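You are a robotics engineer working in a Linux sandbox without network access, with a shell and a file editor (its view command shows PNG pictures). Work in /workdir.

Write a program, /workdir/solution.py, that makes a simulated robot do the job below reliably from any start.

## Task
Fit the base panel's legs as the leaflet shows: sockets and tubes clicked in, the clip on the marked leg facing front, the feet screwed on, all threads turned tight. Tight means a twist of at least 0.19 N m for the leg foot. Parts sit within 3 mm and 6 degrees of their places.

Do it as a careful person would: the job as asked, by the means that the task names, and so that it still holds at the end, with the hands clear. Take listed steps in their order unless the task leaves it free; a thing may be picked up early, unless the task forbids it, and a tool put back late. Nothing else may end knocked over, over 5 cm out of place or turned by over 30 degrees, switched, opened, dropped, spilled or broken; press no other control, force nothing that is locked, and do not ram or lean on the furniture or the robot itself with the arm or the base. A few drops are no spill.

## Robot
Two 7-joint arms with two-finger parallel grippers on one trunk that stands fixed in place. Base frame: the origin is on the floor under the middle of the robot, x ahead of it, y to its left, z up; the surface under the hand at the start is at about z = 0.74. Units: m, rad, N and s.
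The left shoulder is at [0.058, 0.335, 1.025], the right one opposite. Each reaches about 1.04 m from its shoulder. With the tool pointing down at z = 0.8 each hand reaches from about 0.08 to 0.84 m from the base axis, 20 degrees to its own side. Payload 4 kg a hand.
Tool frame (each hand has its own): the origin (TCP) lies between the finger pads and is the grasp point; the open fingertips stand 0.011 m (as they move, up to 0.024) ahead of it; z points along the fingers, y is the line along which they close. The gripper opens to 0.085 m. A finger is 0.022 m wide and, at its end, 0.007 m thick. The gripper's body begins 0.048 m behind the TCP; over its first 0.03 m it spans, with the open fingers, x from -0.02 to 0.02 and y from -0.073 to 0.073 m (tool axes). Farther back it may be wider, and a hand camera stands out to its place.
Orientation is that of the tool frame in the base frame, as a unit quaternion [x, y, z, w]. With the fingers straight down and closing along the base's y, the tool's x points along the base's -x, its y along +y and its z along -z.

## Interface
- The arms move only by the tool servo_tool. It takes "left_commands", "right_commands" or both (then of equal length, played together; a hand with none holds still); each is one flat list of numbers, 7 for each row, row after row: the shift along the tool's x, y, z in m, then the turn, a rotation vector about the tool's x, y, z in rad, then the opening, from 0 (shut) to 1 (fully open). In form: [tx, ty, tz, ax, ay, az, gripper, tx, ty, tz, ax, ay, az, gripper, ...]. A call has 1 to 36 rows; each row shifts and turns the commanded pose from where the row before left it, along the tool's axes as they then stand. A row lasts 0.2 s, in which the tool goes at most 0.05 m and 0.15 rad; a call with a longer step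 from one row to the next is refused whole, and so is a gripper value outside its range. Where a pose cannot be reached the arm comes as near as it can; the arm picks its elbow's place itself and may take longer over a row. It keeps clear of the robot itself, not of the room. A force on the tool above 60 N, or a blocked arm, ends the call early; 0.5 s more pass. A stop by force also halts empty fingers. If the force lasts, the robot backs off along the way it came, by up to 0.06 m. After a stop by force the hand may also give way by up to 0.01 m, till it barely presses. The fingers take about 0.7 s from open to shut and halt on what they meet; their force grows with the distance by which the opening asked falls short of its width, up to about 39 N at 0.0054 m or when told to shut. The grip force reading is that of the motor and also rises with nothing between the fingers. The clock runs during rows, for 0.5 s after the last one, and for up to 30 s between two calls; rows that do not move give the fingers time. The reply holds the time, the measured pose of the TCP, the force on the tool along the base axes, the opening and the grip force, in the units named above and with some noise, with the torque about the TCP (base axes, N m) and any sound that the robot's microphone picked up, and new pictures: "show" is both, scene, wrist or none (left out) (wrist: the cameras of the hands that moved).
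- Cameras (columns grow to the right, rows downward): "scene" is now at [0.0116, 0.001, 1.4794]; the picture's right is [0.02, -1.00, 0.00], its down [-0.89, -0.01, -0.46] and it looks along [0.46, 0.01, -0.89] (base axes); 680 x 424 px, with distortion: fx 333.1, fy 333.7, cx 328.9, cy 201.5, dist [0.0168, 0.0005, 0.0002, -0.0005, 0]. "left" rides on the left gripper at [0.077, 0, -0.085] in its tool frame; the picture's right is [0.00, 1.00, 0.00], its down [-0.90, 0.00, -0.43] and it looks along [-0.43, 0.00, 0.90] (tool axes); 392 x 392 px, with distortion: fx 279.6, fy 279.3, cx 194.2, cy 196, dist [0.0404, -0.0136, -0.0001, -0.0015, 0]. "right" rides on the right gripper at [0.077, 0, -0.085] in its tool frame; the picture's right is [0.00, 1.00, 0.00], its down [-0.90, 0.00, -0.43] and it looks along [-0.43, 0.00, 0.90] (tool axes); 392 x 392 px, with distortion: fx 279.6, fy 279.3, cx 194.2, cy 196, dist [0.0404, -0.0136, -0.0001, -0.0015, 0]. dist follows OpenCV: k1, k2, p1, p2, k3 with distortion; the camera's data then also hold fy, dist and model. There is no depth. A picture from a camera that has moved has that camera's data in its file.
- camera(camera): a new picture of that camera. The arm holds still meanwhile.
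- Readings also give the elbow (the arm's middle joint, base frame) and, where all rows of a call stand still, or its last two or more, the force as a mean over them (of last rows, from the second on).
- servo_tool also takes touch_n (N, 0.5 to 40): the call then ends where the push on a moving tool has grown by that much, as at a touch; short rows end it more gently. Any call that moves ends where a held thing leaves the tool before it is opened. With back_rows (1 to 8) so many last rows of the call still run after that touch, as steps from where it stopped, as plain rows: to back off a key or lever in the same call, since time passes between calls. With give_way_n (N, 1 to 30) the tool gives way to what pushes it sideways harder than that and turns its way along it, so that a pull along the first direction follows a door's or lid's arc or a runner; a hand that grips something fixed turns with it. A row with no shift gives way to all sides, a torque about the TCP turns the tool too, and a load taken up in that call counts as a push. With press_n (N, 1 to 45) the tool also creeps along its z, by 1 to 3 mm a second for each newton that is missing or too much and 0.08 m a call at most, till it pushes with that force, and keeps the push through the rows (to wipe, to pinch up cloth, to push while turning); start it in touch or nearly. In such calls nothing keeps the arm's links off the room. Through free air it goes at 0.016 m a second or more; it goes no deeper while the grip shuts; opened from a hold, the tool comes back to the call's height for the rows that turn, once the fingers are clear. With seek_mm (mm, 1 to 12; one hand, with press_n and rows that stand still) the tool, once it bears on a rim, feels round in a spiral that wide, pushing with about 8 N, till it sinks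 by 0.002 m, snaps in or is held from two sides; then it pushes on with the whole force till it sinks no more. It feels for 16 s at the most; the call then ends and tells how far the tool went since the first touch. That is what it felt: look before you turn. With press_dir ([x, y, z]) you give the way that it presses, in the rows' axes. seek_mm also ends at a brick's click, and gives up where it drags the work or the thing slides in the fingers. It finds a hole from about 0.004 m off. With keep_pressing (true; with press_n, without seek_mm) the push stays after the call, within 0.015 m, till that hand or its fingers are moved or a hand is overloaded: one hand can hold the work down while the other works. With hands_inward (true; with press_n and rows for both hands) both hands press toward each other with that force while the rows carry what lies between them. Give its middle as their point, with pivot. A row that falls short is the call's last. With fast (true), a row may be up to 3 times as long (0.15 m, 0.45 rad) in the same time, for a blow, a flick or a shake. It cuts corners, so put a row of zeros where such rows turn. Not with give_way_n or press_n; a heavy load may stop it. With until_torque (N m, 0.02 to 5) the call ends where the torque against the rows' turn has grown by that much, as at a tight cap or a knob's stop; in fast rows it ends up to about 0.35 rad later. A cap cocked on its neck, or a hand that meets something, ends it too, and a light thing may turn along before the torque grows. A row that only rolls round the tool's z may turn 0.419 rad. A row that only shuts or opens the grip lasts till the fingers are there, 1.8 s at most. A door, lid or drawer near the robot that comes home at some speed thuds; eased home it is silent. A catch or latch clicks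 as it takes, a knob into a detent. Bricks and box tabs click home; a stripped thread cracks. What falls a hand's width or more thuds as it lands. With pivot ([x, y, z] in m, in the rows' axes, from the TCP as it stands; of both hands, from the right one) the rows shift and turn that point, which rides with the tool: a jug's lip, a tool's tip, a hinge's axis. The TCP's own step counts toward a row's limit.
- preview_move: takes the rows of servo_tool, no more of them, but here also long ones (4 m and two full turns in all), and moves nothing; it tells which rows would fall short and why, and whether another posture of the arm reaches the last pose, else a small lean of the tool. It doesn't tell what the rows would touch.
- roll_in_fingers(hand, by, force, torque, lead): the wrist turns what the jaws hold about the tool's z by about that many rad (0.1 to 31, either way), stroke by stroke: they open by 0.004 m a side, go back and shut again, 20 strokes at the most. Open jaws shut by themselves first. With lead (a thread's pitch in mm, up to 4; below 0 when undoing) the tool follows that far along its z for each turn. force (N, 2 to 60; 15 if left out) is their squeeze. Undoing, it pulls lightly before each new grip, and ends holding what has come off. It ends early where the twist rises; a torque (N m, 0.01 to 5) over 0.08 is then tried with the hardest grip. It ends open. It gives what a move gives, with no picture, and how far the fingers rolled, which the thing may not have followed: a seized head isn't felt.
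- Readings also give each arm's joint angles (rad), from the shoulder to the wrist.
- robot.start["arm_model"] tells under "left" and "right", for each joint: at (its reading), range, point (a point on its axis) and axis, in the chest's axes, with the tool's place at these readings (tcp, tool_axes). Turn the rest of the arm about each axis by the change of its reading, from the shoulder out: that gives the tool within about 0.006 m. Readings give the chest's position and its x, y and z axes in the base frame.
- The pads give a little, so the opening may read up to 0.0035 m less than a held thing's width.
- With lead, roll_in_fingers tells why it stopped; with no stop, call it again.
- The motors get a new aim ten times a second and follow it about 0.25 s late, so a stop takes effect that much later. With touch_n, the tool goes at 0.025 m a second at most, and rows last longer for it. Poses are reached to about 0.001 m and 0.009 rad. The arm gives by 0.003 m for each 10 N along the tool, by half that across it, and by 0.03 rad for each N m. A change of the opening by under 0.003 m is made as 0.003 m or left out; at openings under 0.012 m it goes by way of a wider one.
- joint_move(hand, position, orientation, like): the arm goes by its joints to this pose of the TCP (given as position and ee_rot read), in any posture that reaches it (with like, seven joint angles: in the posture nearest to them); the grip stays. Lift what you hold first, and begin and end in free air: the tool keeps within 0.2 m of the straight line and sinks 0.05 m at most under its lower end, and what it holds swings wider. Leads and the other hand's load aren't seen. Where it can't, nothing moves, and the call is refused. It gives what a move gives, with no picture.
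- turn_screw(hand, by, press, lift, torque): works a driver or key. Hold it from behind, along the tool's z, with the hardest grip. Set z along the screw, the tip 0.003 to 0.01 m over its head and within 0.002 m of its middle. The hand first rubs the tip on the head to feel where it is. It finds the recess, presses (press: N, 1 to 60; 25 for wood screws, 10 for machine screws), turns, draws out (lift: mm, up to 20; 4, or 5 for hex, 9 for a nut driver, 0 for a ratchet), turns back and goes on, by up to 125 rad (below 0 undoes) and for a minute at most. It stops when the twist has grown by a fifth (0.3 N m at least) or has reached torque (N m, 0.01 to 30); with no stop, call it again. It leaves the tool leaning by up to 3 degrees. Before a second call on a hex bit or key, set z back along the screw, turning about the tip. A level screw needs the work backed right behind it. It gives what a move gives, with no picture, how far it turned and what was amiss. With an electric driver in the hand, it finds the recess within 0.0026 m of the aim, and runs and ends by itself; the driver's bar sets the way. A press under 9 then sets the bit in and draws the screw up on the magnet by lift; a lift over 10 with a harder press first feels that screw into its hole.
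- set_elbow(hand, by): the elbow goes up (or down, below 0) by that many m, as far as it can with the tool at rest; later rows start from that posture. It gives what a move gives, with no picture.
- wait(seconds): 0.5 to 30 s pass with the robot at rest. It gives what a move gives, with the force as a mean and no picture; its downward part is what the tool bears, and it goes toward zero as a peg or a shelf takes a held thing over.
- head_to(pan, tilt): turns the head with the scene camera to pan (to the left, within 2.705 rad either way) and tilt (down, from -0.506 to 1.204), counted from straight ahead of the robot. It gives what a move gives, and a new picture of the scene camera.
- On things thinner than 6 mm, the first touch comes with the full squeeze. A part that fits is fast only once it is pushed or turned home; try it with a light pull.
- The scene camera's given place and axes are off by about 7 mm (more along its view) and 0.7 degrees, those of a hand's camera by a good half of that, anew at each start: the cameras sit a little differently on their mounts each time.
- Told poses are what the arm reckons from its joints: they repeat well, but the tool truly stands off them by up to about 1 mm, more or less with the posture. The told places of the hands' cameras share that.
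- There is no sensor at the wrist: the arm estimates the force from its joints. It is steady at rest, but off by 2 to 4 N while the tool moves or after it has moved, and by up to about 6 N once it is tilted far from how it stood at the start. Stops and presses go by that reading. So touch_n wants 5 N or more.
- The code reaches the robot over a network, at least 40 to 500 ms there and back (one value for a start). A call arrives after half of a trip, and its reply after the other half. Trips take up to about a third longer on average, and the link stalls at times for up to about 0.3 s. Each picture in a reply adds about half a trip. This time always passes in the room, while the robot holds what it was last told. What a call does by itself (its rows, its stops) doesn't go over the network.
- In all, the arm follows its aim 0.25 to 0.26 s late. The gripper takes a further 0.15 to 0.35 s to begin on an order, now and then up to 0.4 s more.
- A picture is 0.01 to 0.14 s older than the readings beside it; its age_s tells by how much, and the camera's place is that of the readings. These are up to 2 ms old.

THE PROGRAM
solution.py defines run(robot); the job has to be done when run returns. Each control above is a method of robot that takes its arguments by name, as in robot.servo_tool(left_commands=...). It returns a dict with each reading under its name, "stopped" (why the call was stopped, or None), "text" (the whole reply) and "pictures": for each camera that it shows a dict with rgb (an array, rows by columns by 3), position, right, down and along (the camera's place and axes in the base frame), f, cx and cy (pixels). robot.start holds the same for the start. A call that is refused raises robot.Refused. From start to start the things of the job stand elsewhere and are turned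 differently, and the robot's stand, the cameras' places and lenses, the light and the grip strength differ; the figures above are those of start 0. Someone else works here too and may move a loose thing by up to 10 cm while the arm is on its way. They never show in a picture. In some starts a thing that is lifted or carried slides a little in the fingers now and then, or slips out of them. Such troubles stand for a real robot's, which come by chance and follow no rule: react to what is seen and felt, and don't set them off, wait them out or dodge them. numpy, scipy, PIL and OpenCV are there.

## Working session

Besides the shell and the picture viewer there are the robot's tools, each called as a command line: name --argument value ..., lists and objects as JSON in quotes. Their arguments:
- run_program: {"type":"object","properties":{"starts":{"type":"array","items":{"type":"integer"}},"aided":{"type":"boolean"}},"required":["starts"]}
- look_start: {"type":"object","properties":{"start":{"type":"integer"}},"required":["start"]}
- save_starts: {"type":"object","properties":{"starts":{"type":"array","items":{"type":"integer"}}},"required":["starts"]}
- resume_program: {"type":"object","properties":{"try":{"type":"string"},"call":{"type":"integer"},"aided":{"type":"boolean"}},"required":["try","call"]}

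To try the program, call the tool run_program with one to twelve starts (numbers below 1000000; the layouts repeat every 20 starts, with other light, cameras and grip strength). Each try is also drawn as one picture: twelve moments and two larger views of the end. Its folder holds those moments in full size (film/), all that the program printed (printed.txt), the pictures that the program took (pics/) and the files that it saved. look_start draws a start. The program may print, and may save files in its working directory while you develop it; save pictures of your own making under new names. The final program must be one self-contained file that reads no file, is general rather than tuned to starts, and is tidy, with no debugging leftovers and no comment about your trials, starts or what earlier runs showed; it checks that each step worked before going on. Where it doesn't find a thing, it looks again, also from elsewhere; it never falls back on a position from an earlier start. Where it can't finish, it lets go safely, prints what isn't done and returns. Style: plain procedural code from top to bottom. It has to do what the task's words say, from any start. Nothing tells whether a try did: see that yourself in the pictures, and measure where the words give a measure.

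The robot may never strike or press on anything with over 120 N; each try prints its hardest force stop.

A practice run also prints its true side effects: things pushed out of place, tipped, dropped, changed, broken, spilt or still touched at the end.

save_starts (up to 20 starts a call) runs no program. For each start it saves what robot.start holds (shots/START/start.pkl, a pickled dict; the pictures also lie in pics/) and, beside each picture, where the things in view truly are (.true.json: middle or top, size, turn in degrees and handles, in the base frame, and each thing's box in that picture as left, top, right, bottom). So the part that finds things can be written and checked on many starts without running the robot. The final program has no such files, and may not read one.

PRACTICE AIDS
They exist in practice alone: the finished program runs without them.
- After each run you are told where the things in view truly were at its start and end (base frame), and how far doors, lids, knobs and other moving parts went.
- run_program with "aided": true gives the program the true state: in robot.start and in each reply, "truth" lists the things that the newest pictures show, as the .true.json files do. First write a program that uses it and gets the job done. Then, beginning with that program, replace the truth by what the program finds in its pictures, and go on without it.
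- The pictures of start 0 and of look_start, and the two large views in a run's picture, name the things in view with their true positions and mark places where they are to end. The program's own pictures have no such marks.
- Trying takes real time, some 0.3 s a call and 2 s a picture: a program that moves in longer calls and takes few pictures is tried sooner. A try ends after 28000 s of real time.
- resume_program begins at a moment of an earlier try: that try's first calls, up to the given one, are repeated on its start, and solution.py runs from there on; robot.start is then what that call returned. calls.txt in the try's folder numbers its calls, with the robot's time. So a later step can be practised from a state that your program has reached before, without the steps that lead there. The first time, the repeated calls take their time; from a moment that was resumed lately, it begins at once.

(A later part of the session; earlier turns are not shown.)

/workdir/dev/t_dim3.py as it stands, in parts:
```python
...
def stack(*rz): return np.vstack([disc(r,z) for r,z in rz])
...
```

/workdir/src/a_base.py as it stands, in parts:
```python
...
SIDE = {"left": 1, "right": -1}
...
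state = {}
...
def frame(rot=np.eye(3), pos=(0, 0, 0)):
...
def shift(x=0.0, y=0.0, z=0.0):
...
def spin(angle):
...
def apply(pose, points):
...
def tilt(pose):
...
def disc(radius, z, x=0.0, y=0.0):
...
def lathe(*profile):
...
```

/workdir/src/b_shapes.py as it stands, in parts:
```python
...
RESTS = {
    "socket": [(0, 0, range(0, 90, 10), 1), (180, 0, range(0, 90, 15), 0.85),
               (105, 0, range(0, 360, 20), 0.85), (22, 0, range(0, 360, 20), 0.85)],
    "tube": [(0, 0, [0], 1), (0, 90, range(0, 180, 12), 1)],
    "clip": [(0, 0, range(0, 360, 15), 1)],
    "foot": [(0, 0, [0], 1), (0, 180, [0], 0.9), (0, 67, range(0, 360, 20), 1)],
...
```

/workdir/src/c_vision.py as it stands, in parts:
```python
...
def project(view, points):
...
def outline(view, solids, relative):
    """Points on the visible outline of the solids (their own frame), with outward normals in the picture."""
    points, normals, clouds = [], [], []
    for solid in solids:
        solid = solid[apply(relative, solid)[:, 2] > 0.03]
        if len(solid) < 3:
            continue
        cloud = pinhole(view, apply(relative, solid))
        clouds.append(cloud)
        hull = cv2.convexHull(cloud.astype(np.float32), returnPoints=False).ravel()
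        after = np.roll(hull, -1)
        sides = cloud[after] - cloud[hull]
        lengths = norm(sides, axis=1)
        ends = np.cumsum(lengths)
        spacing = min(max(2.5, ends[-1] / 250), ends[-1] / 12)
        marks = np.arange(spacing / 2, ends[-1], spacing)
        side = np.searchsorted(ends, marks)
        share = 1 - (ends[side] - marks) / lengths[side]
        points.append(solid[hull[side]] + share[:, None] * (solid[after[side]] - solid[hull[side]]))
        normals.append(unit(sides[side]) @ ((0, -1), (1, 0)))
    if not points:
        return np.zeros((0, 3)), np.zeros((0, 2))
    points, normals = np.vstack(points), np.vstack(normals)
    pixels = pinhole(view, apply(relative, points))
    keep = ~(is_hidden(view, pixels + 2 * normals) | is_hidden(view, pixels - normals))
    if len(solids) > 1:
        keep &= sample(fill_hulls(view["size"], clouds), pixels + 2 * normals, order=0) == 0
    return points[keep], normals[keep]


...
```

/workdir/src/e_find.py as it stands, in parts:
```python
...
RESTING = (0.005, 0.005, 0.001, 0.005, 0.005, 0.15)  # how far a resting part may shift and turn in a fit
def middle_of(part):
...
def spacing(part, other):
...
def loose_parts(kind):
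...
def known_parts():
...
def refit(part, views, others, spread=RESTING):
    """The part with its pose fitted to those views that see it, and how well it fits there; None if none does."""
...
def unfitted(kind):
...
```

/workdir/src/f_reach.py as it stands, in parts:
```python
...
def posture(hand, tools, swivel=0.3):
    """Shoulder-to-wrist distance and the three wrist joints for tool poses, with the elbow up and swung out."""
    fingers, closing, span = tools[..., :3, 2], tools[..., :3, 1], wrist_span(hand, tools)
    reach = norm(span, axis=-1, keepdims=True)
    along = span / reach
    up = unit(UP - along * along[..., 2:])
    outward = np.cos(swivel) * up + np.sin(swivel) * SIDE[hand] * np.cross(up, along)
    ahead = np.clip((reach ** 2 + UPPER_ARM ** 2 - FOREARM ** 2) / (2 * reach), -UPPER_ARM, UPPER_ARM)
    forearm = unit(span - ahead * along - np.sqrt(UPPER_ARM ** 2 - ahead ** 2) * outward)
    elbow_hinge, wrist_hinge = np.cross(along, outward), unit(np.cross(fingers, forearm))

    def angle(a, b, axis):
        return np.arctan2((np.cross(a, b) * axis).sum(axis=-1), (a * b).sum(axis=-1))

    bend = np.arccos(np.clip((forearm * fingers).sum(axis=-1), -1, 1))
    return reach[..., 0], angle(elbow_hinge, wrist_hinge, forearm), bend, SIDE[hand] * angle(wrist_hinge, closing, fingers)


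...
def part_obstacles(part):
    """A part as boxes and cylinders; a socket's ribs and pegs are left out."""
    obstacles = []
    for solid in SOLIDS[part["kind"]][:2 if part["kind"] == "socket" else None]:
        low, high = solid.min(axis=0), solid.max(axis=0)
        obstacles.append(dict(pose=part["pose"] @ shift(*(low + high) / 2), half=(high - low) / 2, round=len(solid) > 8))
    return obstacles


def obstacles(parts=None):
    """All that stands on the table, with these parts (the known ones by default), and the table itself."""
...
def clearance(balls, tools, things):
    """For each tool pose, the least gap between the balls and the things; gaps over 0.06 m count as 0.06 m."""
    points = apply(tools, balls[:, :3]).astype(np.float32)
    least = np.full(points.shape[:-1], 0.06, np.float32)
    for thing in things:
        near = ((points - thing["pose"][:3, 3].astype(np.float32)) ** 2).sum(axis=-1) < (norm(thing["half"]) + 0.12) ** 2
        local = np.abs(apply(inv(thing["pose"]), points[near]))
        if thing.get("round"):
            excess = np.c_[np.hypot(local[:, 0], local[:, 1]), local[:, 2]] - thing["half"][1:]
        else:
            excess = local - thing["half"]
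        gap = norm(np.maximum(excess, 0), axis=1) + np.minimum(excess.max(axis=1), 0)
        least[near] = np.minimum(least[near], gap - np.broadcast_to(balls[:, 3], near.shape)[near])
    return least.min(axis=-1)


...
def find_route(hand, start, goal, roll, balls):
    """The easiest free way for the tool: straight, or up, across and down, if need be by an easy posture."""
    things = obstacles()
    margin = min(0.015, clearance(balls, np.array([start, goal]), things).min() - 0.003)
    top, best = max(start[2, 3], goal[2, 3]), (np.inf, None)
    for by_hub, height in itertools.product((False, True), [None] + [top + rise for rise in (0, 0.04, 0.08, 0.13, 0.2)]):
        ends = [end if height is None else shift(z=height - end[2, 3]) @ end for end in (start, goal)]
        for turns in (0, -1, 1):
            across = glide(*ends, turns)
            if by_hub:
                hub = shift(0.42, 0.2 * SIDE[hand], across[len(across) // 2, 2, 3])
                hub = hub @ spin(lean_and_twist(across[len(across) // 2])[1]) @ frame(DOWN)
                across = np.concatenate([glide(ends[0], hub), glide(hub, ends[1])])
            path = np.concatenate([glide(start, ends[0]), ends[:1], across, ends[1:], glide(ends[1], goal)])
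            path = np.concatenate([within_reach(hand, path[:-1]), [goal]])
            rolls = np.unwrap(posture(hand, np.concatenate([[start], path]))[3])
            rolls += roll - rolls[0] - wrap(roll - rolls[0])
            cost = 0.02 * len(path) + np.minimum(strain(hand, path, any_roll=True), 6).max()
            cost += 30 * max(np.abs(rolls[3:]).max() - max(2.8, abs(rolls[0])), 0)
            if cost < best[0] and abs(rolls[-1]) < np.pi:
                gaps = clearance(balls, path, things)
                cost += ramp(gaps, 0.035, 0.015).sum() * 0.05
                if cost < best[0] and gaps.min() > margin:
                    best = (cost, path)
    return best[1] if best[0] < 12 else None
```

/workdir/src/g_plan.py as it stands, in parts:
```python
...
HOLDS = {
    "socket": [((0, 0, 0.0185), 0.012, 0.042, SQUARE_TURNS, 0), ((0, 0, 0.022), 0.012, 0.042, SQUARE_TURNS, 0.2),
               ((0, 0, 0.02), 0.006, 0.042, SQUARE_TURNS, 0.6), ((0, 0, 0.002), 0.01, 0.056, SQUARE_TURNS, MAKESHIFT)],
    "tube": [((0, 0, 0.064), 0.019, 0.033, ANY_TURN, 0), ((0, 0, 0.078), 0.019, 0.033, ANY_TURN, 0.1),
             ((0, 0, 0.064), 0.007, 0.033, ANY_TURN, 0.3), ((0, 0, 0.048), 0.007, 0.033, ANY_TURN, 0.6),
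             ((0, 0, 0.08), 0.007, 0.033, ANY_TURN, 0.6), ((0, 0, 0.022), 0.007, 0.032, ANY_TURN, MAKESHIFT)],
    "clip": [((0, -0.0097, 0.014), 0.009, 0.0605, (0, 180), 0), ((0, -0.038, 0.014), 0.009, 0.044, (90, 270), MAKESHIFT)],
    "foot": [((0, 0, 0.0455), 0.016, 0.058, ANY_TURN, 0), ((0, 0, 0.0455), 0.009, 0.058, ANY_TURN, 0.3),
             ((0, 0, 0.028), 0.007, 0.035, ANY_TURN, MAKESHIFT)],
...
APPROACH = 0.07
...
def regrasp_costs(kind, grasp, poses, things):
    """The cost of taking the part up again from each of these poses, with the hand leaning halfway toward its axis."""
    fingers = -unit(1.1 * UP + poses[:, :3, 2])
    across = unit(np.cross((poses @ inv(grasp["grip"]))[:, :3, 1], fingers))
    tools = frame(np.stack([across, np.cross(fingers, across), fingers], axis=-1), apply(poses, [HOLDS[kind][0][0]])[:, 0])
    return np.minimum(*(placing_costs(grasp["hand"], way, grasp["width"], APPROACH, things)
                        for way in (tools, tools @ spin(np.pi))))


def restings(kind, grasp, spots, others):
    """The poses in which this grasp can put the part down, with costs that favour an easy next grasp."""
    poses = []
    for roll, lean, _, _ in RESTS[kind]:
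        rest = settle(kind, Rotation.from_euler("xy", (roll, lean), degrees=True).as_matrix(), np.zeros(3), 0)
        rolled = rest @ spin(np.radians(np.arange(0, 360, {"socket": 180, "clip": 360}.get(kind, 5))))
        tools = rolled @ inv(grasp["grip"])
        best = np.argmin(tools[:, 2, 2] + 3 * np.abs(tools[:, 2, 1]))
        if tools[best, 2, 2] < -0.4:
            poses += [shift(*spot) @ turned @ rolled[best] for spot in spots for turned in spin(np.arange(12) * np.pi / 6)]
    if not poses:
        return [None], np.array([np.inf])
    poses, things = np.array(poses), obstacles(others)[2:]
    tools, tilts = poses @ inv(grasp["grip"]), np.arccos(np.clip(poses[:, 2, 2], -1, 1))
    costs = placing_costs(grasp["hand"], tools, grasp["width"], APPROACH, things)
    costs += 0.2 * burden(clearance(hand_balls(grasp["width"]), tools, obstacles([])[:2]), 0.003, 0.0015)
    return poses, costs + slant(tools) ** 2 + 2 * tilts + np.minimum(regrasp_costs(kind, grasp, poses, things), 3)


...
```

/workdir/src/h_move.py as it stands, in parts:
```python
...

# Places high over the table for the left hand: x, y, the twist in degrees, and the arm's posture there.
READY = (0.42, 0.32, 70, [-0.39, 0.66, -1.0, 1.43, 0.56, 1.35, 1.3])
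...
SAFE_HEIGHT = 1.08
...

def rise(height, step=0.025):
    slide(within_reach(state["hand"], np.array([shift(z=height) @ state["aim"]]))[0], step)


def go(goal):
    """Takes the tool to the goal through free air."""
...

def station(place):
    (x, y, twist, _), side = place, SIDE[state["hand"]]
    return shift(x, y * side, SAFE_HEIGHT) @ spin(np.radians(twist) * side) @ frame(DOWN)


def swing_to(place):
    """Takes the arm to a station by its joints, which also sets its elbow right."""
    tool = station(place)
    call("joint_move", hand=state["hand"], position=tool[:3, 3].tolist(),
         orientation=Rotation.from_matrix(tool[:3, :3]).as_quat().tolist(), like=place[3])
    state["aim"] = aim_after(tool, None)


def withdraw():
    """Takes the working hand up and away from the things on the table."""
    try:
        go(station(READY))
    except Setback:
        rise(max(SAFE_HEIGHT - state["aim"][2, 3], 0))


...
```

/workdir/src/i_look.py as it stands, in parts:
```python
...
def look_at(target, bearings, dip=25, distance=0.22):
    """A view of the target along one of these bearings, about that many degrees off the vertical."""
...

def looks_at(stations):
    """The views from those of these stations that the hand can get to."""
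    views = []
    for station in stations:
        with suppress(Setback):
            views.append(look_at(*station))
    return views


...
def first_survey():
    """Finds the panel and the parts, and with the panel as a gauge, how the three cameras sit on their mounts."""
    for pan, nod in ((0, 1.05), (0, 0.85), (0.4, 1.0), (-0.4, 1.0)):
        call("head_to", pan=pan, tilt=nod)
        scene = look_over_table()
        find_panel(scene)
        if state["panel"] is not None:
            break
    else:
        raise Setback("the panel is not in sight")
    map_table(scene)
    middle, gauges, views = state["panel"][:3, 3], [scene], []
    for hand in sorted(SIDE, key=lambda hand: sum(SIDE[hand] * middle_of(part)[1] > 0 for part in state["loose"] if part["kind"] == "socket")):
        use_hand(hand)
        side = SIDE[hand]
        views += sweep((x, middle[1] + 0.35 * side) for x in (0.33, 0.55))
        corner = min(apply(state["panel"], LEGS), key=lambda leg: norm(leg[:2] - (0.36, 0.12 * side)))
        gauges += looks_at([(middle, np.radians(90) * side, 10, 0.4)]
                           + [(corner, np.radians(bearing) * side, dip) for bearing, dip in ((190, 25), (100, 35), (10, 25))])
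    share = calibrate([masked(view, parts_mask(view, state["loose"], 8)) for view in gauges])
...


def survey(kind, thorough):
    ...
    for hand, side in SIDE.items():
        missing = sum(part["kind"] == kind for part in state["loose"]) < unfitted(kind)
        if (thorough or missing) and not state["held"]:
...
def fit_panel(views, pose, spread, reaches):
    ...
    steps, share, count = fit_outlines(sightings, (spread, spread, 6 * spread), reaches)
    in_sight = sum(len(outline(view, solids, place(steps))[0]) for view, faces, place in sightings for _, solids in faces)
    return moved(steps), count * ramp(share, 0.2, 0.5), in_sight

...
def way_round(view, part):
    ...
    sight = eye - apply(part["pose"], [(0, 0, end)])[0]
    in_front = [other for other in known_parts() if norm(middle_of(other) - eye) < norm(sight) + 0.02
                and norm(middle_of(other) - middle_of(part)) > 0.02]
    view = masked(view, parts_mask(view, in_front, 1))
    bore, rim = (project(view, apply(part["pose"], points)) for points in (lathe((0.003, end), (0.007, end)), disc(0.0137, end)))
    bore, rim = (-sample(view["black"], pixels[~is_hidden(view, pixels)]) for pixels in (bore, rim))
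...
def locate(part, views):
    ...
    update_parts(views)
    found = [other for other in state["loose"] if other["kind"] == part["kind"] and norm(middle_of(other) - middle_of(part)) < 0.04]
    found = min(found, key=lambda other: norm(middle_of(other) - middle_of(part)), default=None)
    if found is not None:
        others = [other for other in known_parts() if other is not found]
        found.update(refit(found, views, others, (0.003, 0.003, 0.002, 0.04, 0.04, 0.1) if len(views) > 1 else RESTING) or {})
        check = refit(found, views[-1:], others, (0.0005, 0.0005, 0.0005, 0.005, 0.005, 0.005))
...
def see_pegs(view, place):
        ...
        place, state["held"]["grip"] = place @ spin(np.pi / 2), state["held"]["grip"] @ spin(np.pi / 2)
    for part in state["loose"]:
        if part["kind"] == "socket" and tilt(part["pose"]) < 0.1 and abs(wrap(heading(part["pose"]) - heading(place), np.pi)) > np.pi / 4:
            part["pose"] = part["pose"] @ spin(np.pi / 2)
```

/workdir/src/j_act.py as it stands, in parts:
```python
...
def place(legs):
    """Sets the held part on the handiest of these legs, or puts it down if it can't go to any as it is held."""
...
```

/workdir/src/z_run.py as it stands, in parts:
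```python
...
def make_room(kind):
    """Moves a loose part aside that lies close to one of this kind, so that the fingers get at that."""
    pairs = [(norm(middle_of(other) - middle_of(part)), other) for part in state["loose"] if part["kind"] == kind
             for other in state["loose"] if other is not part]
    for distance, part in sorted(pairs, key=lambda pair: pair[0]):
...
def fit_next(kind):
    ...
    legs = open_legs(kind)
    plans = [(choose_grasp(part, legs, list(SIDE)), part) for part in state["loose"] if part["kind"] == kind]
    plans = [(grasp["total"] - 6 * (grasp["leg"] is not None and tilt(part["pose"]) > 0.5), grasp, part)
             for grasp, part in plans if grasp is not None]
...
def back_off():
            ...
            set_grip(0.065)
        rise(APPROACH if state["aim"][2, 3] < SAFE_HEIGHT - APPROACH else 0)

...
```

```bash
cd /workdir && cat src/j_act.py; cat dev/debug.py; cat dev/lint.py
```

```text
# ---------------------------------------------------------------- taking and putting down

def shut_on(held):
    set_grip(0)
    if abs(reading("grip_width") - held["width"]) > 0.004:
        set_grip(held["width"] + held["spare"])
        raise Setback(f"the fingers have missed the {held['kind']}")
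    state["held"] = held


def close_on(kind, grasp):
    """Comes down on a part from above its grasp pose and shuts the fingers on it."""
    if np.dot((1, 0.05), apart(shift(z=APPROACH) @ grasp["tool"], state["aim"])) > 0.015:
        go(shift(z=APPROACH) @ grasp["tool"])
    set_grip(grasp["width"] + grasp["spare"])
    slide(shift(z=0.045) @ grasp["tool"])
    slide(shift(z=0.03) @ grasp["tool"])
    if slide(grasp["tool"], 0.005, touch_n=8) and apart(grasp["tool"], tool_pose())[0] > 0.004:
        raise Setback(f"the fingers have met something on their way to the {kind}")
    shut_on(dict(grasp, kind=kind))
    state["held"]["grip"] = inv(tool_pose()) @ grasp["tool"] @ grasp["grip"]


def let_go():
    width, state["held"] = state["held"]["width"], None
    set_grip(width + SPARE_OPENING)


def take(part, legs, grasp):
    """Looks at a part from the side and from above, lifts it and sees how it sits in the fingers."""
    def regrasp(near):
        found = choose_grasp(part, legs, [state["hand"]], near)
        if found is None:
            raise Setback(f"the {kind} can't be gripped where it is")
        return found

    kind = part["kind"]
    use_hand(grasp["hand"])
    if kind == "tube" and np.sin(tilt(part["pose"])) > 0.7:
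        axis = np.arctan2(part["pose"][1, 2], part["pose"][0, 2])
        views = looks_at([(middle_of(part), (axis, axis + np.pi), 45, 0.24)])
    else:
        views = looks_at([(middle_of(part), lean_and_twist(grasp["tool"])[1] + np.radians((-80, 80)), 30)])
    views = views or [look_at(middle_of(part), np.radians(np.arange(0, 360, 45)))]
    part = locate(part, views)
    if kind == "tube" and not way_round(views[0], part):
        views += looks_at([(middle_of(part), lean_and_twist(state["aim"])[1] + np.pi, 45, 0.24)])
        part = locate(part, views)
    grasp = regrasp(None)
    go(shift(z=APPROACH) @ grasp["tool"])
    views.append(look())
    part = locate(part, views)
    grasp = regrasp(grasp["tool"])
    close_on(kind, grasp)
    state["loose"] = [other for other in state["loose"] if other is not part]
    rise(0.1 if kind == "socket" else APPROACH, 0.015)
    view = look()
    see_grip(view)
    if kind == "socket" and tilt(part["pose"]) < 0.1:
        see_pegs(view, part["pose"])


def put_down():
    """Lays the held part on a free spot, as upright and as handy for the next grasp as may be."""
    held, others = state["held"], known_parts()
    poses, costs = restings(held["kind"], held, free_spots(state["hand"], others), others)
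    if not np.isfinite(costs.min()):
        raise Setback(f"there is no place to put the {held['kind']} down")
    tool = poses[costs.argmin()] @ inv(held["grip"])
    go(shift(z=0.04) @ tool)
    slide(shift(z=0.012) @ tool)
    slide(shift(z=-0.004) @ tool, 0.003, touch_n=6)
    state["loose"].append(dict(kind=held["kind"], pose=poses[costs.argmin()], merit=1, odds=1, views=0))
    let_go()
    rise(APPROACH)


def lay_aside(part):
    """Lifts a part that has just been seen and puts it down elsewhere."""
    grasp = choose_grasp(part, [], list(SIDE))
    if grasp is None:
        raise Setback(f"the {part['kind']} can't be laid aside")
    use_hand(grasp["hand"])
    close_on(part["kind"], grasp)
    rise(APPROACH, 0.015)
    see_grip(look())
    put_down()


# ---------------------------------------------------------------- setting parts on their legs

# How far above its seat a part may seem to stand when it has found its way in.
ENTERED = {"socket": 0.006, "tube": 0.012, "clip": 0.05, "foot": 0.019}


def height_over(home):
    return (tool_pose() @ state["held"]["grip"])[2, 3] - home[2, 3]


def press(force, rows, **options):
    """Pushes the held part straight down with this force."""
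    play([state["aim"]] * rows, press_n=force, press_dir=(state["aim"][:3, :3].T @ -UP).tolist(), **options)


def hover(leg, twist):
    """Brings the held part above and beside its leg, to where the hand's camera sees past it."""
    kind = state["held"]["kind"]
    mouth = shift(z=MOUTH_HEIGHT[kind]) @ seat(kind, leg)
    tool = mouth @ spin(twist) @ inv(state["held"]["grip"])
    ahead = unit(tool[:3, 0] * (1, 1, 0))
    offsets = block((-0.05, -0.03, 0, 0.04), (0, -0.05, 0.05), (0.03, 0.05, 0.08, 0.12))
    tools = frame(pos=offsets @ [ahead, np.cross(UP, ahead), UP]) @ tool
    marks = np.vstack([apply(mouth, disc(0.022, 0)), apply(seat("socket", leg), disc(0.035, 0))])[::3]
    go(easiest(tools, 8 * norm(offsets, axis=1) - 4 * share_in_sight(tools, marks, balls_now()), balls_now()))


def is_in(home):
    return state["clicked"] or height_over(home) < ENTERED[state["held"]["kind"]]


def lower(home, twist):
    """Lowers the held part onto its seat from just over the mouth, with a light push if it catches on the rim."""
    kind = state["held"]["kind"]
    tool = home @ spin(twist) @ inv(state["held"]["grip"])
    lowest = shift(z=CLIP_DROP if kind == "clip" else -0.003) @ tool
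    slide(shift(z=MOUTH_HEIGHT[kind] + 0.005) @ tool)
    slide(lowest, 0.003, touch_n=7)
    if not is_in(home):
        press(12, 6)
    if kind == "clip" and CLIP_DROP + 0.003 < height_over(home) < MOUTH_HEIGHT[kind] - 0.004:
        slide(shift(z=lowest[2, 3] - state["aim"][2, 3]) @ state["aim"], 0.003, touch_n=12)


def set_in(leg, twist, feel_round):
    """Sets the held part on its leg, turned by the twist. Returns whether it has found its way in.

    A part that catches because it has slid in the fingers is aimed anew.
    """
    held = state["held"]
    kind, mouth = held["kind"], MOUTH_HEIGHT[held["kind"]]
    hover(leg, twist)
    view = look()
    see_grip(view)
    home = see_seat(view, kind, leg)
    go(shift(z=mouth + 0.016) @ home @ spin(twist) @ inv(held["grip"]))
    state["clicked"] = False
    for again in (True, True, False):
        grip = held["grip"]
        lower(home, twist)
        if not is_in(home):
            see_grip(look())
        if is_in(home) or not again or np.dot((1, 0.03), apart(grip, held["grip"])) < 0.002:
            break
        rise(0.008)
    if feel_round and not is_in(home):
        press(12, 6, seek_mm=3)
    if is_in(home):
        return True
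    rise(mouth + HOVER - height_over(home), 0.01)
    return False


def place(legs):
    """Sets the held part on the handiest of these legs, or puts it down if it can't go to any as it is held."""
    held = state["held"]
    kind = held["kind"]
    for attempt in range(5):
        if kind == "socket" and attempt:
            held["grip"] = held["grip"] @ spin(np.pi / 2)  # its hidden pegs may stand the other way
        cost, leg, twist = min((cost + 0.5 * (leg != held["leg"]), leg, twist)
                               for leg in legs for twist, cost in zip(*fittings(kind, leg, held)))
        if held["leg"] is None or not np.isfinite(cost):
            put_down()
            return
        held["leg"] = leg
        if set_in(leg, twist, feel_round=attempt > 1):
            state["fitted"][kind, leg], state["pending"] = shift(z=ENTRY_HEIGHT[kind]), (kind, leg)
            return
    raise Setback(f"the {kind} does not go in")


def see_standing(view, kind, leg):
    """The offset from its seat in which the part stands on this leg. One that is gone counts as loose again."""
    offset = standing(view, kind, leg)
    if offset is None:
        inward = heading(state["panel"]) + np.arctan2(-LEGS[leg][1], -LEGS[leg][0])  # with the panel behind the part
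        view = look_at(apply(seat(kind, leg), [MIDDLE[kind]])[0], inward + np.radians((-25, 25)), 35)
        offset = standing(view, kind, leg)
    if offset is None:
        del state["fitted"][kind, leg]
        state["pending"] = None
        raise Setback(f"the {kind} is not on its leg")
    return offset


def grip_standing(kind, leg):
    """Takes hold of the part that stands on this leg; of any but the clip with the fingers straight down."""
    part = dict(kind=kind, pose=seat(kind, leg) @ state["fitted"][kind, leg])
    others = [other for other in known_parts() if (other["kind"], other.get("leg")) != (kind, leg)]
    options = [grasp for grasp in grasps(part, SIDE, others)
               if kind == "clip" or (grasp["fits"] and slant(grasp["tool"]) < 0.02)]
    if not options:
        raise Setback(f"the {kind} can't be gripped on its leg")
    grasp = min(options, key=lambda grasp: grasp["cost"] + (grasp["hand"] != state["hand"])
                + 0.05 * apart(state["aim"], grasp["tool"])[1])
    use_hand(grasp["hand"])
    go(shift(z=APPROACH) @ grasp["tool"])
    view = look()
    home = see_seat(view, kind, leg)
    offset = see_standing(view, kind, leg)
    if kind == "clip" or abs(offset - state["fitted"][kind, leg])[2, 3] > 0.003:
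        state["fitted"][kind, leg] = offset
    if kind == "tube" and way_round(view, dict(part, pose=home @ offset)) < 0:
        del state["fitted"][kind, leg]
        state["pending"] = None
        lay_aside(dict(part, pose=reversed_tube(part)))
        raise Setback("the tube stood upside down in its socket")
    close_on(kind, dict(grasp, tool=home @ state["fitted"][kind, leg] @ inv(grasp["grip"])))


# ---------------------------------------------------------------- making parts fast

TIGHT = 0.5  # N m; 0.19 are asked for, and the reading may be off by 0.3
SLOW_TURN = 2.6  # the last part of the thread, in rad, is turned slowly


def click_home():
    """Presses the held part down, harder and harder, till it is heard to click."""
    for force in (30, 45):
        if not state["clicked"]:
            press(force, 10)
    if not state["clicked"]:
        slide(shift(z=-0.003) @ state["aim"], 0.001)
    press(3, 10)
    if not state["clicked"]:
        raise Setback(f"the {state['held']['kind']} has not clicked in")


def wrist_roll():
    return SIDE[state["hand"]] * reading("joint angles")[6]


def roll_room(direction, limit):
    """How far the hand can roll about the leg till its wrist is at this limit or the furniture is in the way."""
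    angles = np.arange(0, 1.08 * (limit - direction * wrist_roll()), 0.05)
    blocked = clearance(hand_balls(FULL_OPENING), state["aim"] @ spin(direction * angles), state["furniture"]) < 0.008
    return max(angles[~np.maximum.accumulate(blocked)], default=0.0)


def roll(angle, step, **options):
    """Rolls the tool clockwise, following the thread if it holds the foot. Returns why it stopped early, or None."""
    angles = np.linspace(0, angle, int(abs(angle) / step) + 2)[1:]
    lead = np.outer(angles * THREAD_LEAD * bool(state["held"]), UP)
    return play(state["aim"] @ spin(angles) @ frame(pos=lead), **options)


def feels_tight(idle):
    """Turns on in tiny steps and tells whether the twist climbs, or stays, well over its idle reading."""
    twists = [0.0] * 3
    for _ in range(7):
        play([state["aim"] @ spin(0.012)])
        twists.append(reading("moment")[2] - idle)
        if twists[-1] > TIGHT + 0.2 or min(twists[-4:]) > TIGHT:
            return True
    return False


def screw_home(leg):
    """Turns the held foot in, stroke by stroke and slowly at the end, till it is tight."""
    held, idle = state["held"], [reading("moment")[2]]
    to_go = state["fitted"]["foot", leg][2, 3] / THREAD_LEAD
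    for _ in range(60):
        fast = to_go > SLOW_TURN + 0.1
        limit = 2.3 if fast else 1.7
        if roll_room(1, limit) < (1.0 if fast else 0.3):
            let_go()
            roll(-roll_room(-1, limit), 0.4)
            shut_on(held)
        angle, before = min(roll_room(1, limit), to_go - SLOW_TURN if fast else 0.5), wrist_roll()
        stopped = roll(angle, 0.14, until_torque=0.9) if fast else roll(angle, 0.015, until_torque=0.45, press_n=8)
        to_go -= wrist_roll() - before if stopped else angle
        state["fitted"]["foot", leg] = shift(z=max(to_go, 0) * THREAD_LEAD)
        if (stopped or reading("moment")[2] - np.median(idle) > TIGHT) and feels_tight(np.median(idle)):
            if to_go < 2 * np.pi:
                return
            roll(before - wrist_roll() - 0.3, 0.1)
            raise Setback("the foot has jammed in its thread")
        idle.append(reading("moment")[2])
    raise Setback("the foot has not come tight")


def make_fast(kind, leg):
    """Brings the part that stands on this leg home, lets go of it and looks at the result."""
    askew = {"clip": np.inf, "foot": 0.05}.get(kind, 0.25)
    if state["held"] and slant(state["aim"]) > askew and not state["clicked"]:
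        let_go()
        rise(APPROACH)
    if not state["held"]:
        grip_standing(kind, leg)
    if kind == "foot":
        screw_home(leg)
    elif kind == "clip":
        grip = state["held"]["grip"]
        slide(state["aim"] @ grip @ inv(state["fitted"][kind, leg]) @ inv(grip), 0.002, touch_n=7)
    else:
        click_home()
    state["fitted"][kind, leg] = np.eye(4)
    state.update(pending=(kind, leg) if kind == "clip" else None, clicked=False)
    let_go()
    rise(APPROACH + 0.02)
    view = look()
    track_panel(view)
    offset = see_standing(view, kind, leg) if kind == "clip" else standing(view, kind, leg)
    if kind in ("clip", "foot") and offset is not None and (offset[2, 3] > 0.004 or abs(heading(offset)) > 0.05):
        state["fitted"][kind, leg], state["pending"] = offset, (kind, leg)
        raise Setback(f"the {kind} is not home")
    state["pending"] = None


def check_clip():
    """Looks whether the clip, which sits loosely on its leg, still faces the front after the work on the feet."""
    leg = state["marked"]
    plate = apply(seat("clip", leg), [(0, -0.03, 0.02)])[0]
    use_hand("left" if plate[1] > 0 else "right")
    for bearings in ((90, 0, 180), (0, 180)):
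        view = look_at(plate, heading(state["panel"]) + np.radians(bearings), 35)
        track_panel(view)
        offset = standing(view, "clip", leg)
        if offset is not None:
            if abs(heading(offset)) > 0.07:
                state["fitted"]["clip", leg], state["pending"] = offset, ("clip", leg)
            return


# ================================================================ development logging (not part of the final program)
import pickle as _pk, copy as _cp, time as _tm, base64 as _b64, zlib as _zl, traceback as _tb, sys as _sys
np.set_printoptions(precision=4, suppress=True, linewidth=170)
_D = dict(n=0, log=[], snaps={}, truth=None, out=[])
def _p(*a):
    _D['out'].append(f"{_D['n']:4d} {state['reading'].get('time',0):6.1f} " + ' '.join(str(x) for x in a))
def _snap(): return _cp.deepcopy({k: v for k, v in state.items() if k not in ('robot', 'reading')})
def _stack():
    return [f.name for f in _tb.extract_stack() if not f.name.startswith(('_', '<')) and f.name in globals() and f.name not in ('call', 'run')]
_call = call
def call(control, **a):
    _D['n'] += 1
    r = _call(control, **a)
    st = _stack()
    if r.get('truth') is not None and control == 'camera': _D['truth'] = r['truth']
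    if control == 'camera':
        c = a['camera']
        _D['log'].append(dict(n=_D['n'], stack=st, cam=c, pic={k: v for k, v in r['pictures'][c].items() if k != 'rgb'}, truth=r.get('truth'), state=_snap(),
                              reading={k: v for k, v in state['reading'].items() if k.startswith(('left_', 'right_', 'time'))}))
    elif state['hand']:
        extra = [l for l in r['text'].split('\n') if not l.startswith(('left_', 'right_', 'chest', 'head', 'time', 'left joints', 'right joints'))]
        opt = {k: v for k, v in a.items() if k in ('touch_n', 'press_n', 'seek_mm', 'until_torque')}
        if extra or opt or 'screw_home' in st or 'press' in st:
            _p('  ', '/'.join(st[-3:-1]), opt, 'p', reading('position'), 'F', reading('ft_force'), 'M', reading('moment'), 'w', reading('grip_width'), 'j7', reading('joint angles')[6], [e[:400] for e in extra])
    return r
def _near(kind, pos):
    c = [t for t in (_D['truth'] or []) if t['name'].endswith(kind)]
    return min(c, key=lambda t: norm(t['centre'] - pos)) if c else None
_REF = {'socket': (0, 0, 0.009), 'tube': (0, 0, 0.05), 'clip': (0, -0.0098, 0.011), 'foot': (0, 0, 0.024)}
def _err(kind, pose, axes=np.eye(3)):
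    c = apply(pose, [_REF[kind]])[0]; t = _near(kind, c)
    if t is None: return ''
    return f"err {(axes.T @ (c - t['centre']) * 1e3).round(1)} tilt {np.degrees(tilt(pose)):.1f}/{t['tilt']}" + (f" yaw {np.degrees(wrap(heading(pose) - np.radians(t['yaw']), np.pi * (1 + (kind == 'clip')))):.1f}" if kind in ('socket', 'clip') else '')
def _wrap(name, before=None, after=None):
    f = globals()[name]
    def _w(*a, **k):
        x = before(*a, **k) if before else None
        try: r = f(*a, **k)
        except Setback as e:
            _p('!!', name, e); raise
        if after: after(x, r, *a, **k)
        return r
    globals()[name] = _w
def _fn(kind):
    _D['snaps'][_D['n']] = _snap(); _p('=====', kind, 'loose', ''.join(p['kind'][0] for p in state['loose']), f'cpu {_tm.process_time():.0f}'); _save()
_wrap('fit_next', _fn)
_wrap('take', lambda part, legs, g: _p('take', g['hand'], middle_of(part), f"tilt {np.degrees(tilt(part['pose'])):.0f} leg {g['leg']} cost {g['total']:.1f}"))
_wrap('locate', None, lambda x, r, part, views: _p('locate', len(views), f"merit {r['merit']:.2f}", _err(r['kind'], r['pose']), 'n', len(state['loose'])))
_wrap('close_on', None, lambda x, r, kind, g: _p('grip', f"slant {np.degrees(slant(g['tool'])):.0f} lean {np.degrees(slant(g['grip'])):.0f} w {reading('grip_width')} f {reading('grip_force')}", (tool_pose() - g['tool'])[:3, 3] * 1e3))
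def _sg(x, r, view):
    h = state['held']; d = (h['grip'] @ inv(x))
    _p('see_grip d', ((h['grip'] - x)[:3, 3] * 1e3).round(1), np.degrees(rotvec(d[:3, :3])).round(1), _err(h['kind'], view['tool'] @ h['grip'], view['tool'][:3, :3]))
_wrap('see_grip', lambda view: state['held']['grip'].copy(), _sg)
def _tp(x, r, view):
    t = _near('panel', x[:3, 3]); P = state['panel']
    _p('panel d', ((P - x)[:2, 3] * 1e3).round(1), f'{np.degrees(wrap(heading(P) - heading(x))):.1f}', *(('err', ((P[:2, 3] - t['centre'][:2]) * 1e3).round(1), f"{np.degrees(wrap(heading(P) - np.radians(t['yaw']))):.1f}") if t else ()))
_wrap('track_panel', lambda view: state['panel'].copy(), _tp)
_wrap('see_seat', None, lambda x, r, view, kind, leg: _p('seat', leg, ((r - seat(kind, leg))[:2, 3] * 1e3).round(1), r[:3, 3]))
def _si(leg, twist, feel_round): _D['snaps'][_D['n']] = _snap(); _p('set_in', leg, f'{np.degrees(twist):.0f}')
_wrap('set_in', _si, lambda x, r, leg, twist, feel_round: _p('set_in ->', r, f"h {height_over(seat(state['held']['kind'], leg)) * 1e3:.1f}"))
def _go(x, r, goal):
    q = reading('joint angles'); m = posture(state['hand'], goal); s = SIDE[state['hand']]
    if _D['n'] - x > 2 or abs(wrap(q[6] - m[3])) > 0.5: _p('go calls', _D['n'] - x, 'q', q, 'model', np.round(m, 2))
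def _pl(x, r, poses, **o):
    e = inv(poses[-1]) @ tool_pose(); st = _stack()
    if not o and (norm(e[:3, 3]) > 0.0025 or norm(rotvec(e[:3, :3])) > 0.02) and 'press' not in st:
        _p('  off', '/'.join(st[-2:]), len(poses), (e[:3, 3] * 1e3).round(1), rotvec(e[:3, :3]).round(3), 'q0', x, 'q', reading('joint angles'), 'model', np.round(posture(state['hand'], poses[-1]), 2), poses[-1][:3, 3].round(3), poses[-1][:3, 2].round(2))
_wrap('play', lambda poses, **o: reading('joint angles'), _pl)
_wrap('go', lambda goal: _D['n'], _go)
def _st(x, r, view, kind, leg):
    t = _near(kind, apply(seat(kind, leg), [_REF[kind]])[0]); P = _near('panel', state['panel'][:3, 3])
    _p('standing', kind, leg, view['name'], None if r is None else f"z {r[2, 3] * 1e3:.1f} yaw {np.degrees(heading(r)):.1f}", *(('true z', round(t['centre'][2], 4), 'yaw', np.round(np.degrees(wrap(np.radians(t['yaw'] - P['yaw']))), 1)) if t and P else ()))
_wrap('standing', None, _st)
_wrap('feels_tight', None, lambda x, r, idle: _p('feels_tight', r, f"idle {idle:.2f} M {reading('moment')[2]:.2f}", {k: round(v[2, 3] / THREAD_LEAD, 1) for k, v in state['fitted'].items() if v[2, 3]}))
_wrap('hover', None, lambda x, r, leg, twist: _p('hover', f"slant {np.degrees(slant(state['aim'])):.0f}", ((tool_pose() @ state['held']['grip'])[:3, 3] - seat(state['held']['kind'], leg)[:3, 3]).round(3)))
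_wrap('calibrate', None, lambda x, r, views: _p('calibrate', len(views), f'{r:.2f}', state['panel'][:3, 3]))
for _n in ('put_down', 'survey', 'grip_standing', 'make_fast', 'click_home', 'screw_home', 'look_at', 'back_off'):
    if _n in globals():
        _wrap(_n, None if _n == 'look_at' else (lambda *a, _n=_n, **k: (_D['snaps'].__setitem__(_D['n'], _snap()), _p(_n))))
def _save():
    open('trace.txt', 'w').write('\n'.join(_D['out']) + '\n')
    _pk.dump(dict(log=_D['log'], snaps=_D['snaps']), open('log.pkl', 'wb'))
_run = run
def run(robot):
    try:
        if 'RESUME' in globals():
            state.update(_pk.loads(_zl.decompress(_b64.b64decode(RESUME))), robot=robot, reading=dict(robot.start)); _D['n'] = RESUME_N
            if 'left_position' not in robot.start: call('wait', seconds=0.5)
            resumed()
        else: _run(robot)
    except Exception:
        _p(_tb.format_exc()); print(_tb.format_exc()[-900:])
    finally:
        _p('end', sorted(state['fitted']), f'cpu {_tm.process_time():.0f}'); _save()
        print('fitted', len(state['fitted']), 't', state['reading']['time'], 'calls', _D['n'])
import ast,glob,builtins
s=''.join(open(f).read()+'\n' for f in sorted(glob.glob('/workdir/src/*.py')))
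print([l for l in s.split('\n') if len(l)>120])
t=ast.parse(s); names=[n.id for n in ast.walk(t) if isinstance(n,ast.Name) and isinstance(n.ctx,ast.Load)]
top=[n.name for n in t.body if isinstance(n,(ast.FunctionDef,ast.ClassDef))]+[x.id for n in t.body if isinstance(n,ast.Assign) for g in n.targets for x in ast.walk(g) if isinstance(x,ast.Name)]+[a.asname or a.name for n in t.body if isinstance(n,(ast.Import,ast.ImportFrom)) for a in n.names]
print('unused',[n for n in top if n not in names])
for f in t.body:
    if isinstance(f,ast.FunctionDef):
        st={x.id for x in ast.walk(f) if isinstance(x,ast.Name) and isinstance(x.ctx,ast.Store)}|{a.arg for x in ast.walk(f) if isinstance(x,ast.arguments) for a in x.args+[k for k in (x.vararg,x.kwarg) if k]}|{x.name for x in ast.walk(f) if isinstance(x,(ast.FunctionDef,ast.ExceptHandler)) and x is not f}
        ld={x.id for x in ast.walk(f) if isinstance(x,ast.Name) and isinstance(x.ctx,ast.Load)}
        for tag,v in (('unused',st-ld-{'_',None}),('shadows',st&set(top)),('UNDEFINED',ld-st-set(top)-set(dir(builtins)))):
            if v: print(f.name,tag,v)
```

```bash
cd /workdir && cp -r src src_bak2 && cat > dev/tidy2.py <<'EOF'
import re
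def edit(f, *pairs):
    s = open('src/' + f).read()
    for a, b in pairs:
        assert s.count(a) == 1, (f, a, s.count(a))
        s = s.replace(a, b)
    open('src/' + f, 'w').write(s)

edit('c_vision.py',
 ("        spacing = min(max(2.5, ends[-1] / 250), ends[-1] / 12)\n        marks = np.arange(spacing / 2, ends[-1], spacing)",
  "        stride = min(max(2.5, ends[-1] / 250), ends[-1] / 12)\n        marks = np.arange(stride / 2, ends[-1], stride)"))
edit('f_reach.py',
 ("    return reach[..., 0], angle(elbow_hinge, wrist_hinge, forearm), bend, SIDE[hand] * angle(wrist_hinge, closing, fingers)",
  "    twist, roll = angle(elbow_hinge, wrist_hinge, forearm), SIDE[hand] * angle(wrist_hinge, closing, fingers)\n    return reach[..., 0], twist, bend, roll"),
 ("    obstacles = []\n", "    things = []\n"),
 ("        obstacles.append(dict(pose=part[\"pose\"] @ shift(*(low + high) / 2), half=(high - low) / 2, round=len(solid) > 8))\n    return obstacles",
  "        things.append(dict(pose=part[\"pose\"] @ shift(*(low + high) / 2), half=(high - low) / 2, round=len(solid) > 8))\n    return things"),
 ("        near = ((points - thing[\"pose\"][:3, 3].astype(np.float32)) ** 2).sum(axis=-1) < (norm(thing[\"half\"]) + 0.12) ** 2",
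  "        middle = thing[\"pose\"][:3, 3].astype(np.float32)\n        near = ((points - middle) ** 2).sum(axis=-1) < (norm(thing[\"half\"]) + 0.12) ** 2"),
 ("    for by_hub, height in itertools.product((False, True), [None] + [top + rise for rise in (0, 0.04, 0.08, 0.13, 0.2)]):",
  "    heights = [None] + [top + rise for rise in (0, 0.04, 0.08, 0.13, 0.2)]\n    for by_hub, height in itertools.product((False, True), heights):"))
edit('g_plan.py',
 ("(0, 180), 0), ((0, -0.038, 0.014)", "(0, 180), 0),\n             ((0, -0.038, 0.014)"),
 ("    tools = frame(np.stack([across, np.cross(fingers, across), fingers], axis=-1), apply(poses, [HOLDS[kind][0][0]])[:, 0])",
  "    points = apply(poses, [HOLDS[kind][0][0]])[:, 0]\n    tools = frame(np.stack([across, np.cross(fingers, across), fingers], axis=-1), points)"),
 ("    poses = []\n    for roll, lean, _, _ in RESTS[kind]:", "    poses, turns = [], spin(np.radians(np.arange(0, 360, 30)))\n    for roll, lean, _, _ in RESTS[kind]:"),
 ("for spot in spots for turned in spin(np.arange(12) * np.pi / 6)]", "for spot in spots for turned in turns]"))
edit('h_move.py',
 ("def rise(height, step=0.025):", "def lift(height, step=0.025):"),
 ("        rise(max(SAFE_HEIGHT", "        lift(max(SAFE_HEIGHT"),
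 ("def station(place):\n    (x, y, twist, _), side = place, SIDE", "def station_pose(station):\n    (x, y, twist, _), side = station, SIDE"),
 ("def swing_to(place):", "def swing_to(station):"),
 ("    tool = station(place)\n", "    tool = station_pose(station)\n"),
 ("like=place[3]", "like=station[3]"),
 ("go(station(READY))", "go(station_pose(READY))"),
 ("# Places high over the table for the left hand:", "# Stations high over the table for the left hand:"))
edit('i_look.py',
 ("def looks_at(stations):\n    \"\"\"The views from those of these stations that the hand can get to.\"\"\"\n    views = []\n    for station in stations:\n        with suppress(Setback):\n            views.append(look_at(*station))",
  "def looks_at(viewpoints):\n    \"\"\"The views from those of these viewpoints that the hand can get to.\"\"\"\n    views = []\n    for viewpoint in viewpoints:\n        with suppress(Setback):\n            views.append(look_at(*viewpoint))"),
 ("    for hand in sorted(SIDE, key=lambda hand: sum(SIDE[hand] * middle_of(part)[1] > 0 for part in state[\"loose\"] if part[\"kind\"] == \"socket\")):",
  "    sides = [np.sign(middle_of(part)[1]) for part in loose_parts(\"socket\")]\n    for hand in sorted(SIDE, key=lambda hand: sides.count(SIDE[hand])):"),
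 ("        gauges += looks_at([(middle, np.radians(90) * side, 10, 0.4)]\n                           + [(corner, np.radians(bearing) * side, dip) for bearing, dip in ((190, 25), (100, 35), (10, 25))])",
  "        close_ups = [(corner, np.radians(bearing) * side, dip) for bearing, dip in ((190, 25), (100, 35), (10, 25))]\n        gauges += looks_at([(middle, np.radians(90) * side, 10, 0.4)] + close_ups)"),
 ("        missing = sum(part[\"kind\"] == kind for part in state[\"loose\"]) < unfitted(kind)", "        missing = len(loose_parts(kind)) < unfitted(kind)"),
 ("    in_sight = sum(len(outline(view, solids, place(steps))[0]) for view, faces, place in sightings for _, solids in faces)",
  "    in_sight = sum(len(outline(view, solids, place(steps))[0])\n                   for view, faces, place in sightings for _, solids in faces)"),
 ("    in_front = [other for other in known_parts() if norm(middle_of(other) - eye) < norm(sight) + 0.02\n                and norm(middle_of(other) - middle_of(part)) > 0.02]",
  "    in_front = [other for other in known_parts()\n                if norm(middle_of(other) - eye) < norm(sight) + 0.02 and spacing(other, part) > 0.02]"),
 ("    bore, rim = (project(view, apply(part[\"pose\"], points)) for points in (lathe((0.003, end), (0.007, end)), disc(0.0137, end)))",
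  "    rings = lathe((0.003, end), (0.007, end)), disc(0.0137, end)\n    bore, rim = (project(view, apply(part[\"pose\"], points)) for points in rings)"),
 ("    found = [other for other in state[\"loose\"] if other[\"kind\"] == part[\"kind\"] and norm(middle_of(other) - middle_of(part)) < 0.04]\n    found = min(found, key=lambda other: norm(middle_of(other) - middle_of(part)), default=None)\n    if found is not None:\n",
  "    found = min(loose_parts(part[\"kind\"]), key=lambda other: spacing(other, part), default=None)\n    if found is not None and spacing(found, part) < 0.04:\n"),
 ("        found.update(refit(found, views, others, (0.003, 0.003, 0.002, 0.04, 0.04, 0.1) if len(views) > 1 else RESTING) or {})",
  "        spread = (0.003, 0.003, 0.002, 0.04, 0.04, 0.1) if len(views) > 1 else RESTING\n        found.update(refit(found, views, others, spread) or {})"),
 ("    for part in state[\"loose\"]:\n        if part[\"kind\"] == \"socket\" and tilt(part[\"pose\"]) < 0.1 and abs(",
  "    for part in loose_parts(\"socket\"):\n        if tilt(part[\"pose\"]) < 0.1 and abs("))
s = open('src/j_act.py').read()
s = re.sub(r'\brise\(', 'lift(', s); s = re.sub(r'\broll\(', 'roll_tool(', s); s = s.replace('def place(legs)', 'def bring_to_leg(legs)')
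open('src/j_act.py', 'w').write(s)
edit('j_act.py',
 ("        stopped = roll_tool(angle, 0.14, until_torque=0.9) if fast else roll_tool(angle, 0.015, until_torque=0.45, press_n=8)\n",
  "        if fast:\n            stopped = roll_tool(angle, 0.14, until_torque=0.9)\n        else:\n            stopped = roll_tool(angle, 0.015, until_torque=0.45, press_n=8)\n"))
edit('z_run.py',
 ("    pairs = [(norm(middle_of(other) - middle_of(part)), other) for part in state[\"loose\"] if part[\"kind\"] == kind\n             for other in state[\"loose\"] if other is not part]",
  "    pairs = [(spacing(other, part), other)\n             for part in loose_parts(kind) for other in state[\"loose\"] if other is not part]"),
 ("for part in state[\"loose\"] if part[\"kind\"] == kind]\n    plans", "for part in loose_parts(kind)]\n    plans"),
 ("    place(legs)", "    bring_to_leg(legs)"),
 ("        rise(APPROACH if", "        lift(APPROACH if"))
EOF
python dev/tidy2.py && python build.py && python dev/lint.py; grep -n "rise(\|place(\|station(\|[^_.]roll(" src/*.py dev/r_*.py dev/debug.py; cat build.py
```

```text
1885 lines
[]
unused ['run']
src/c_vision.py:171:            relative = place(steps)
src/c_vision.py:172:            varied = np.array([place(steps + 1e-3 * spread * axis) for axis in np.eye(len(spread))])
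src/i_look.py:128:    in_sight = sum(len(outline(view, solids, place(steps))[0])
import sys,glob,pickle,zlib,base64
s=''.join(open(f).read().rstrip('\n')+'\n\n\n' for f in sorted(glob.glob('/workdir/src/*.py'))).rstrip('\n')+'\n'
if len(sys.argv)>1:
    s+=open('/workdir/dev/debug.py').read()
    if len(sys.argv)>2:
        n=int(sys.argv[3]); st=pickle.load(open(f'/workdir/runs/{sys.argv[2]}/log.pkl','rb'))['snaps'][n]
        s+=f"RESUME={base64.b64encode(zlib.compress(pickle.dumps(st)))!r}\nRESUME_N={n}\n"+open(sys.argv[4]).read()
compile(s,'solution.py','exec'); open('/workdir/solution.py','w').write(s); print(s.count('\n'),'lines')
```

```bash
cd /workdir && python build.py d
```

```text
1982 lines
```

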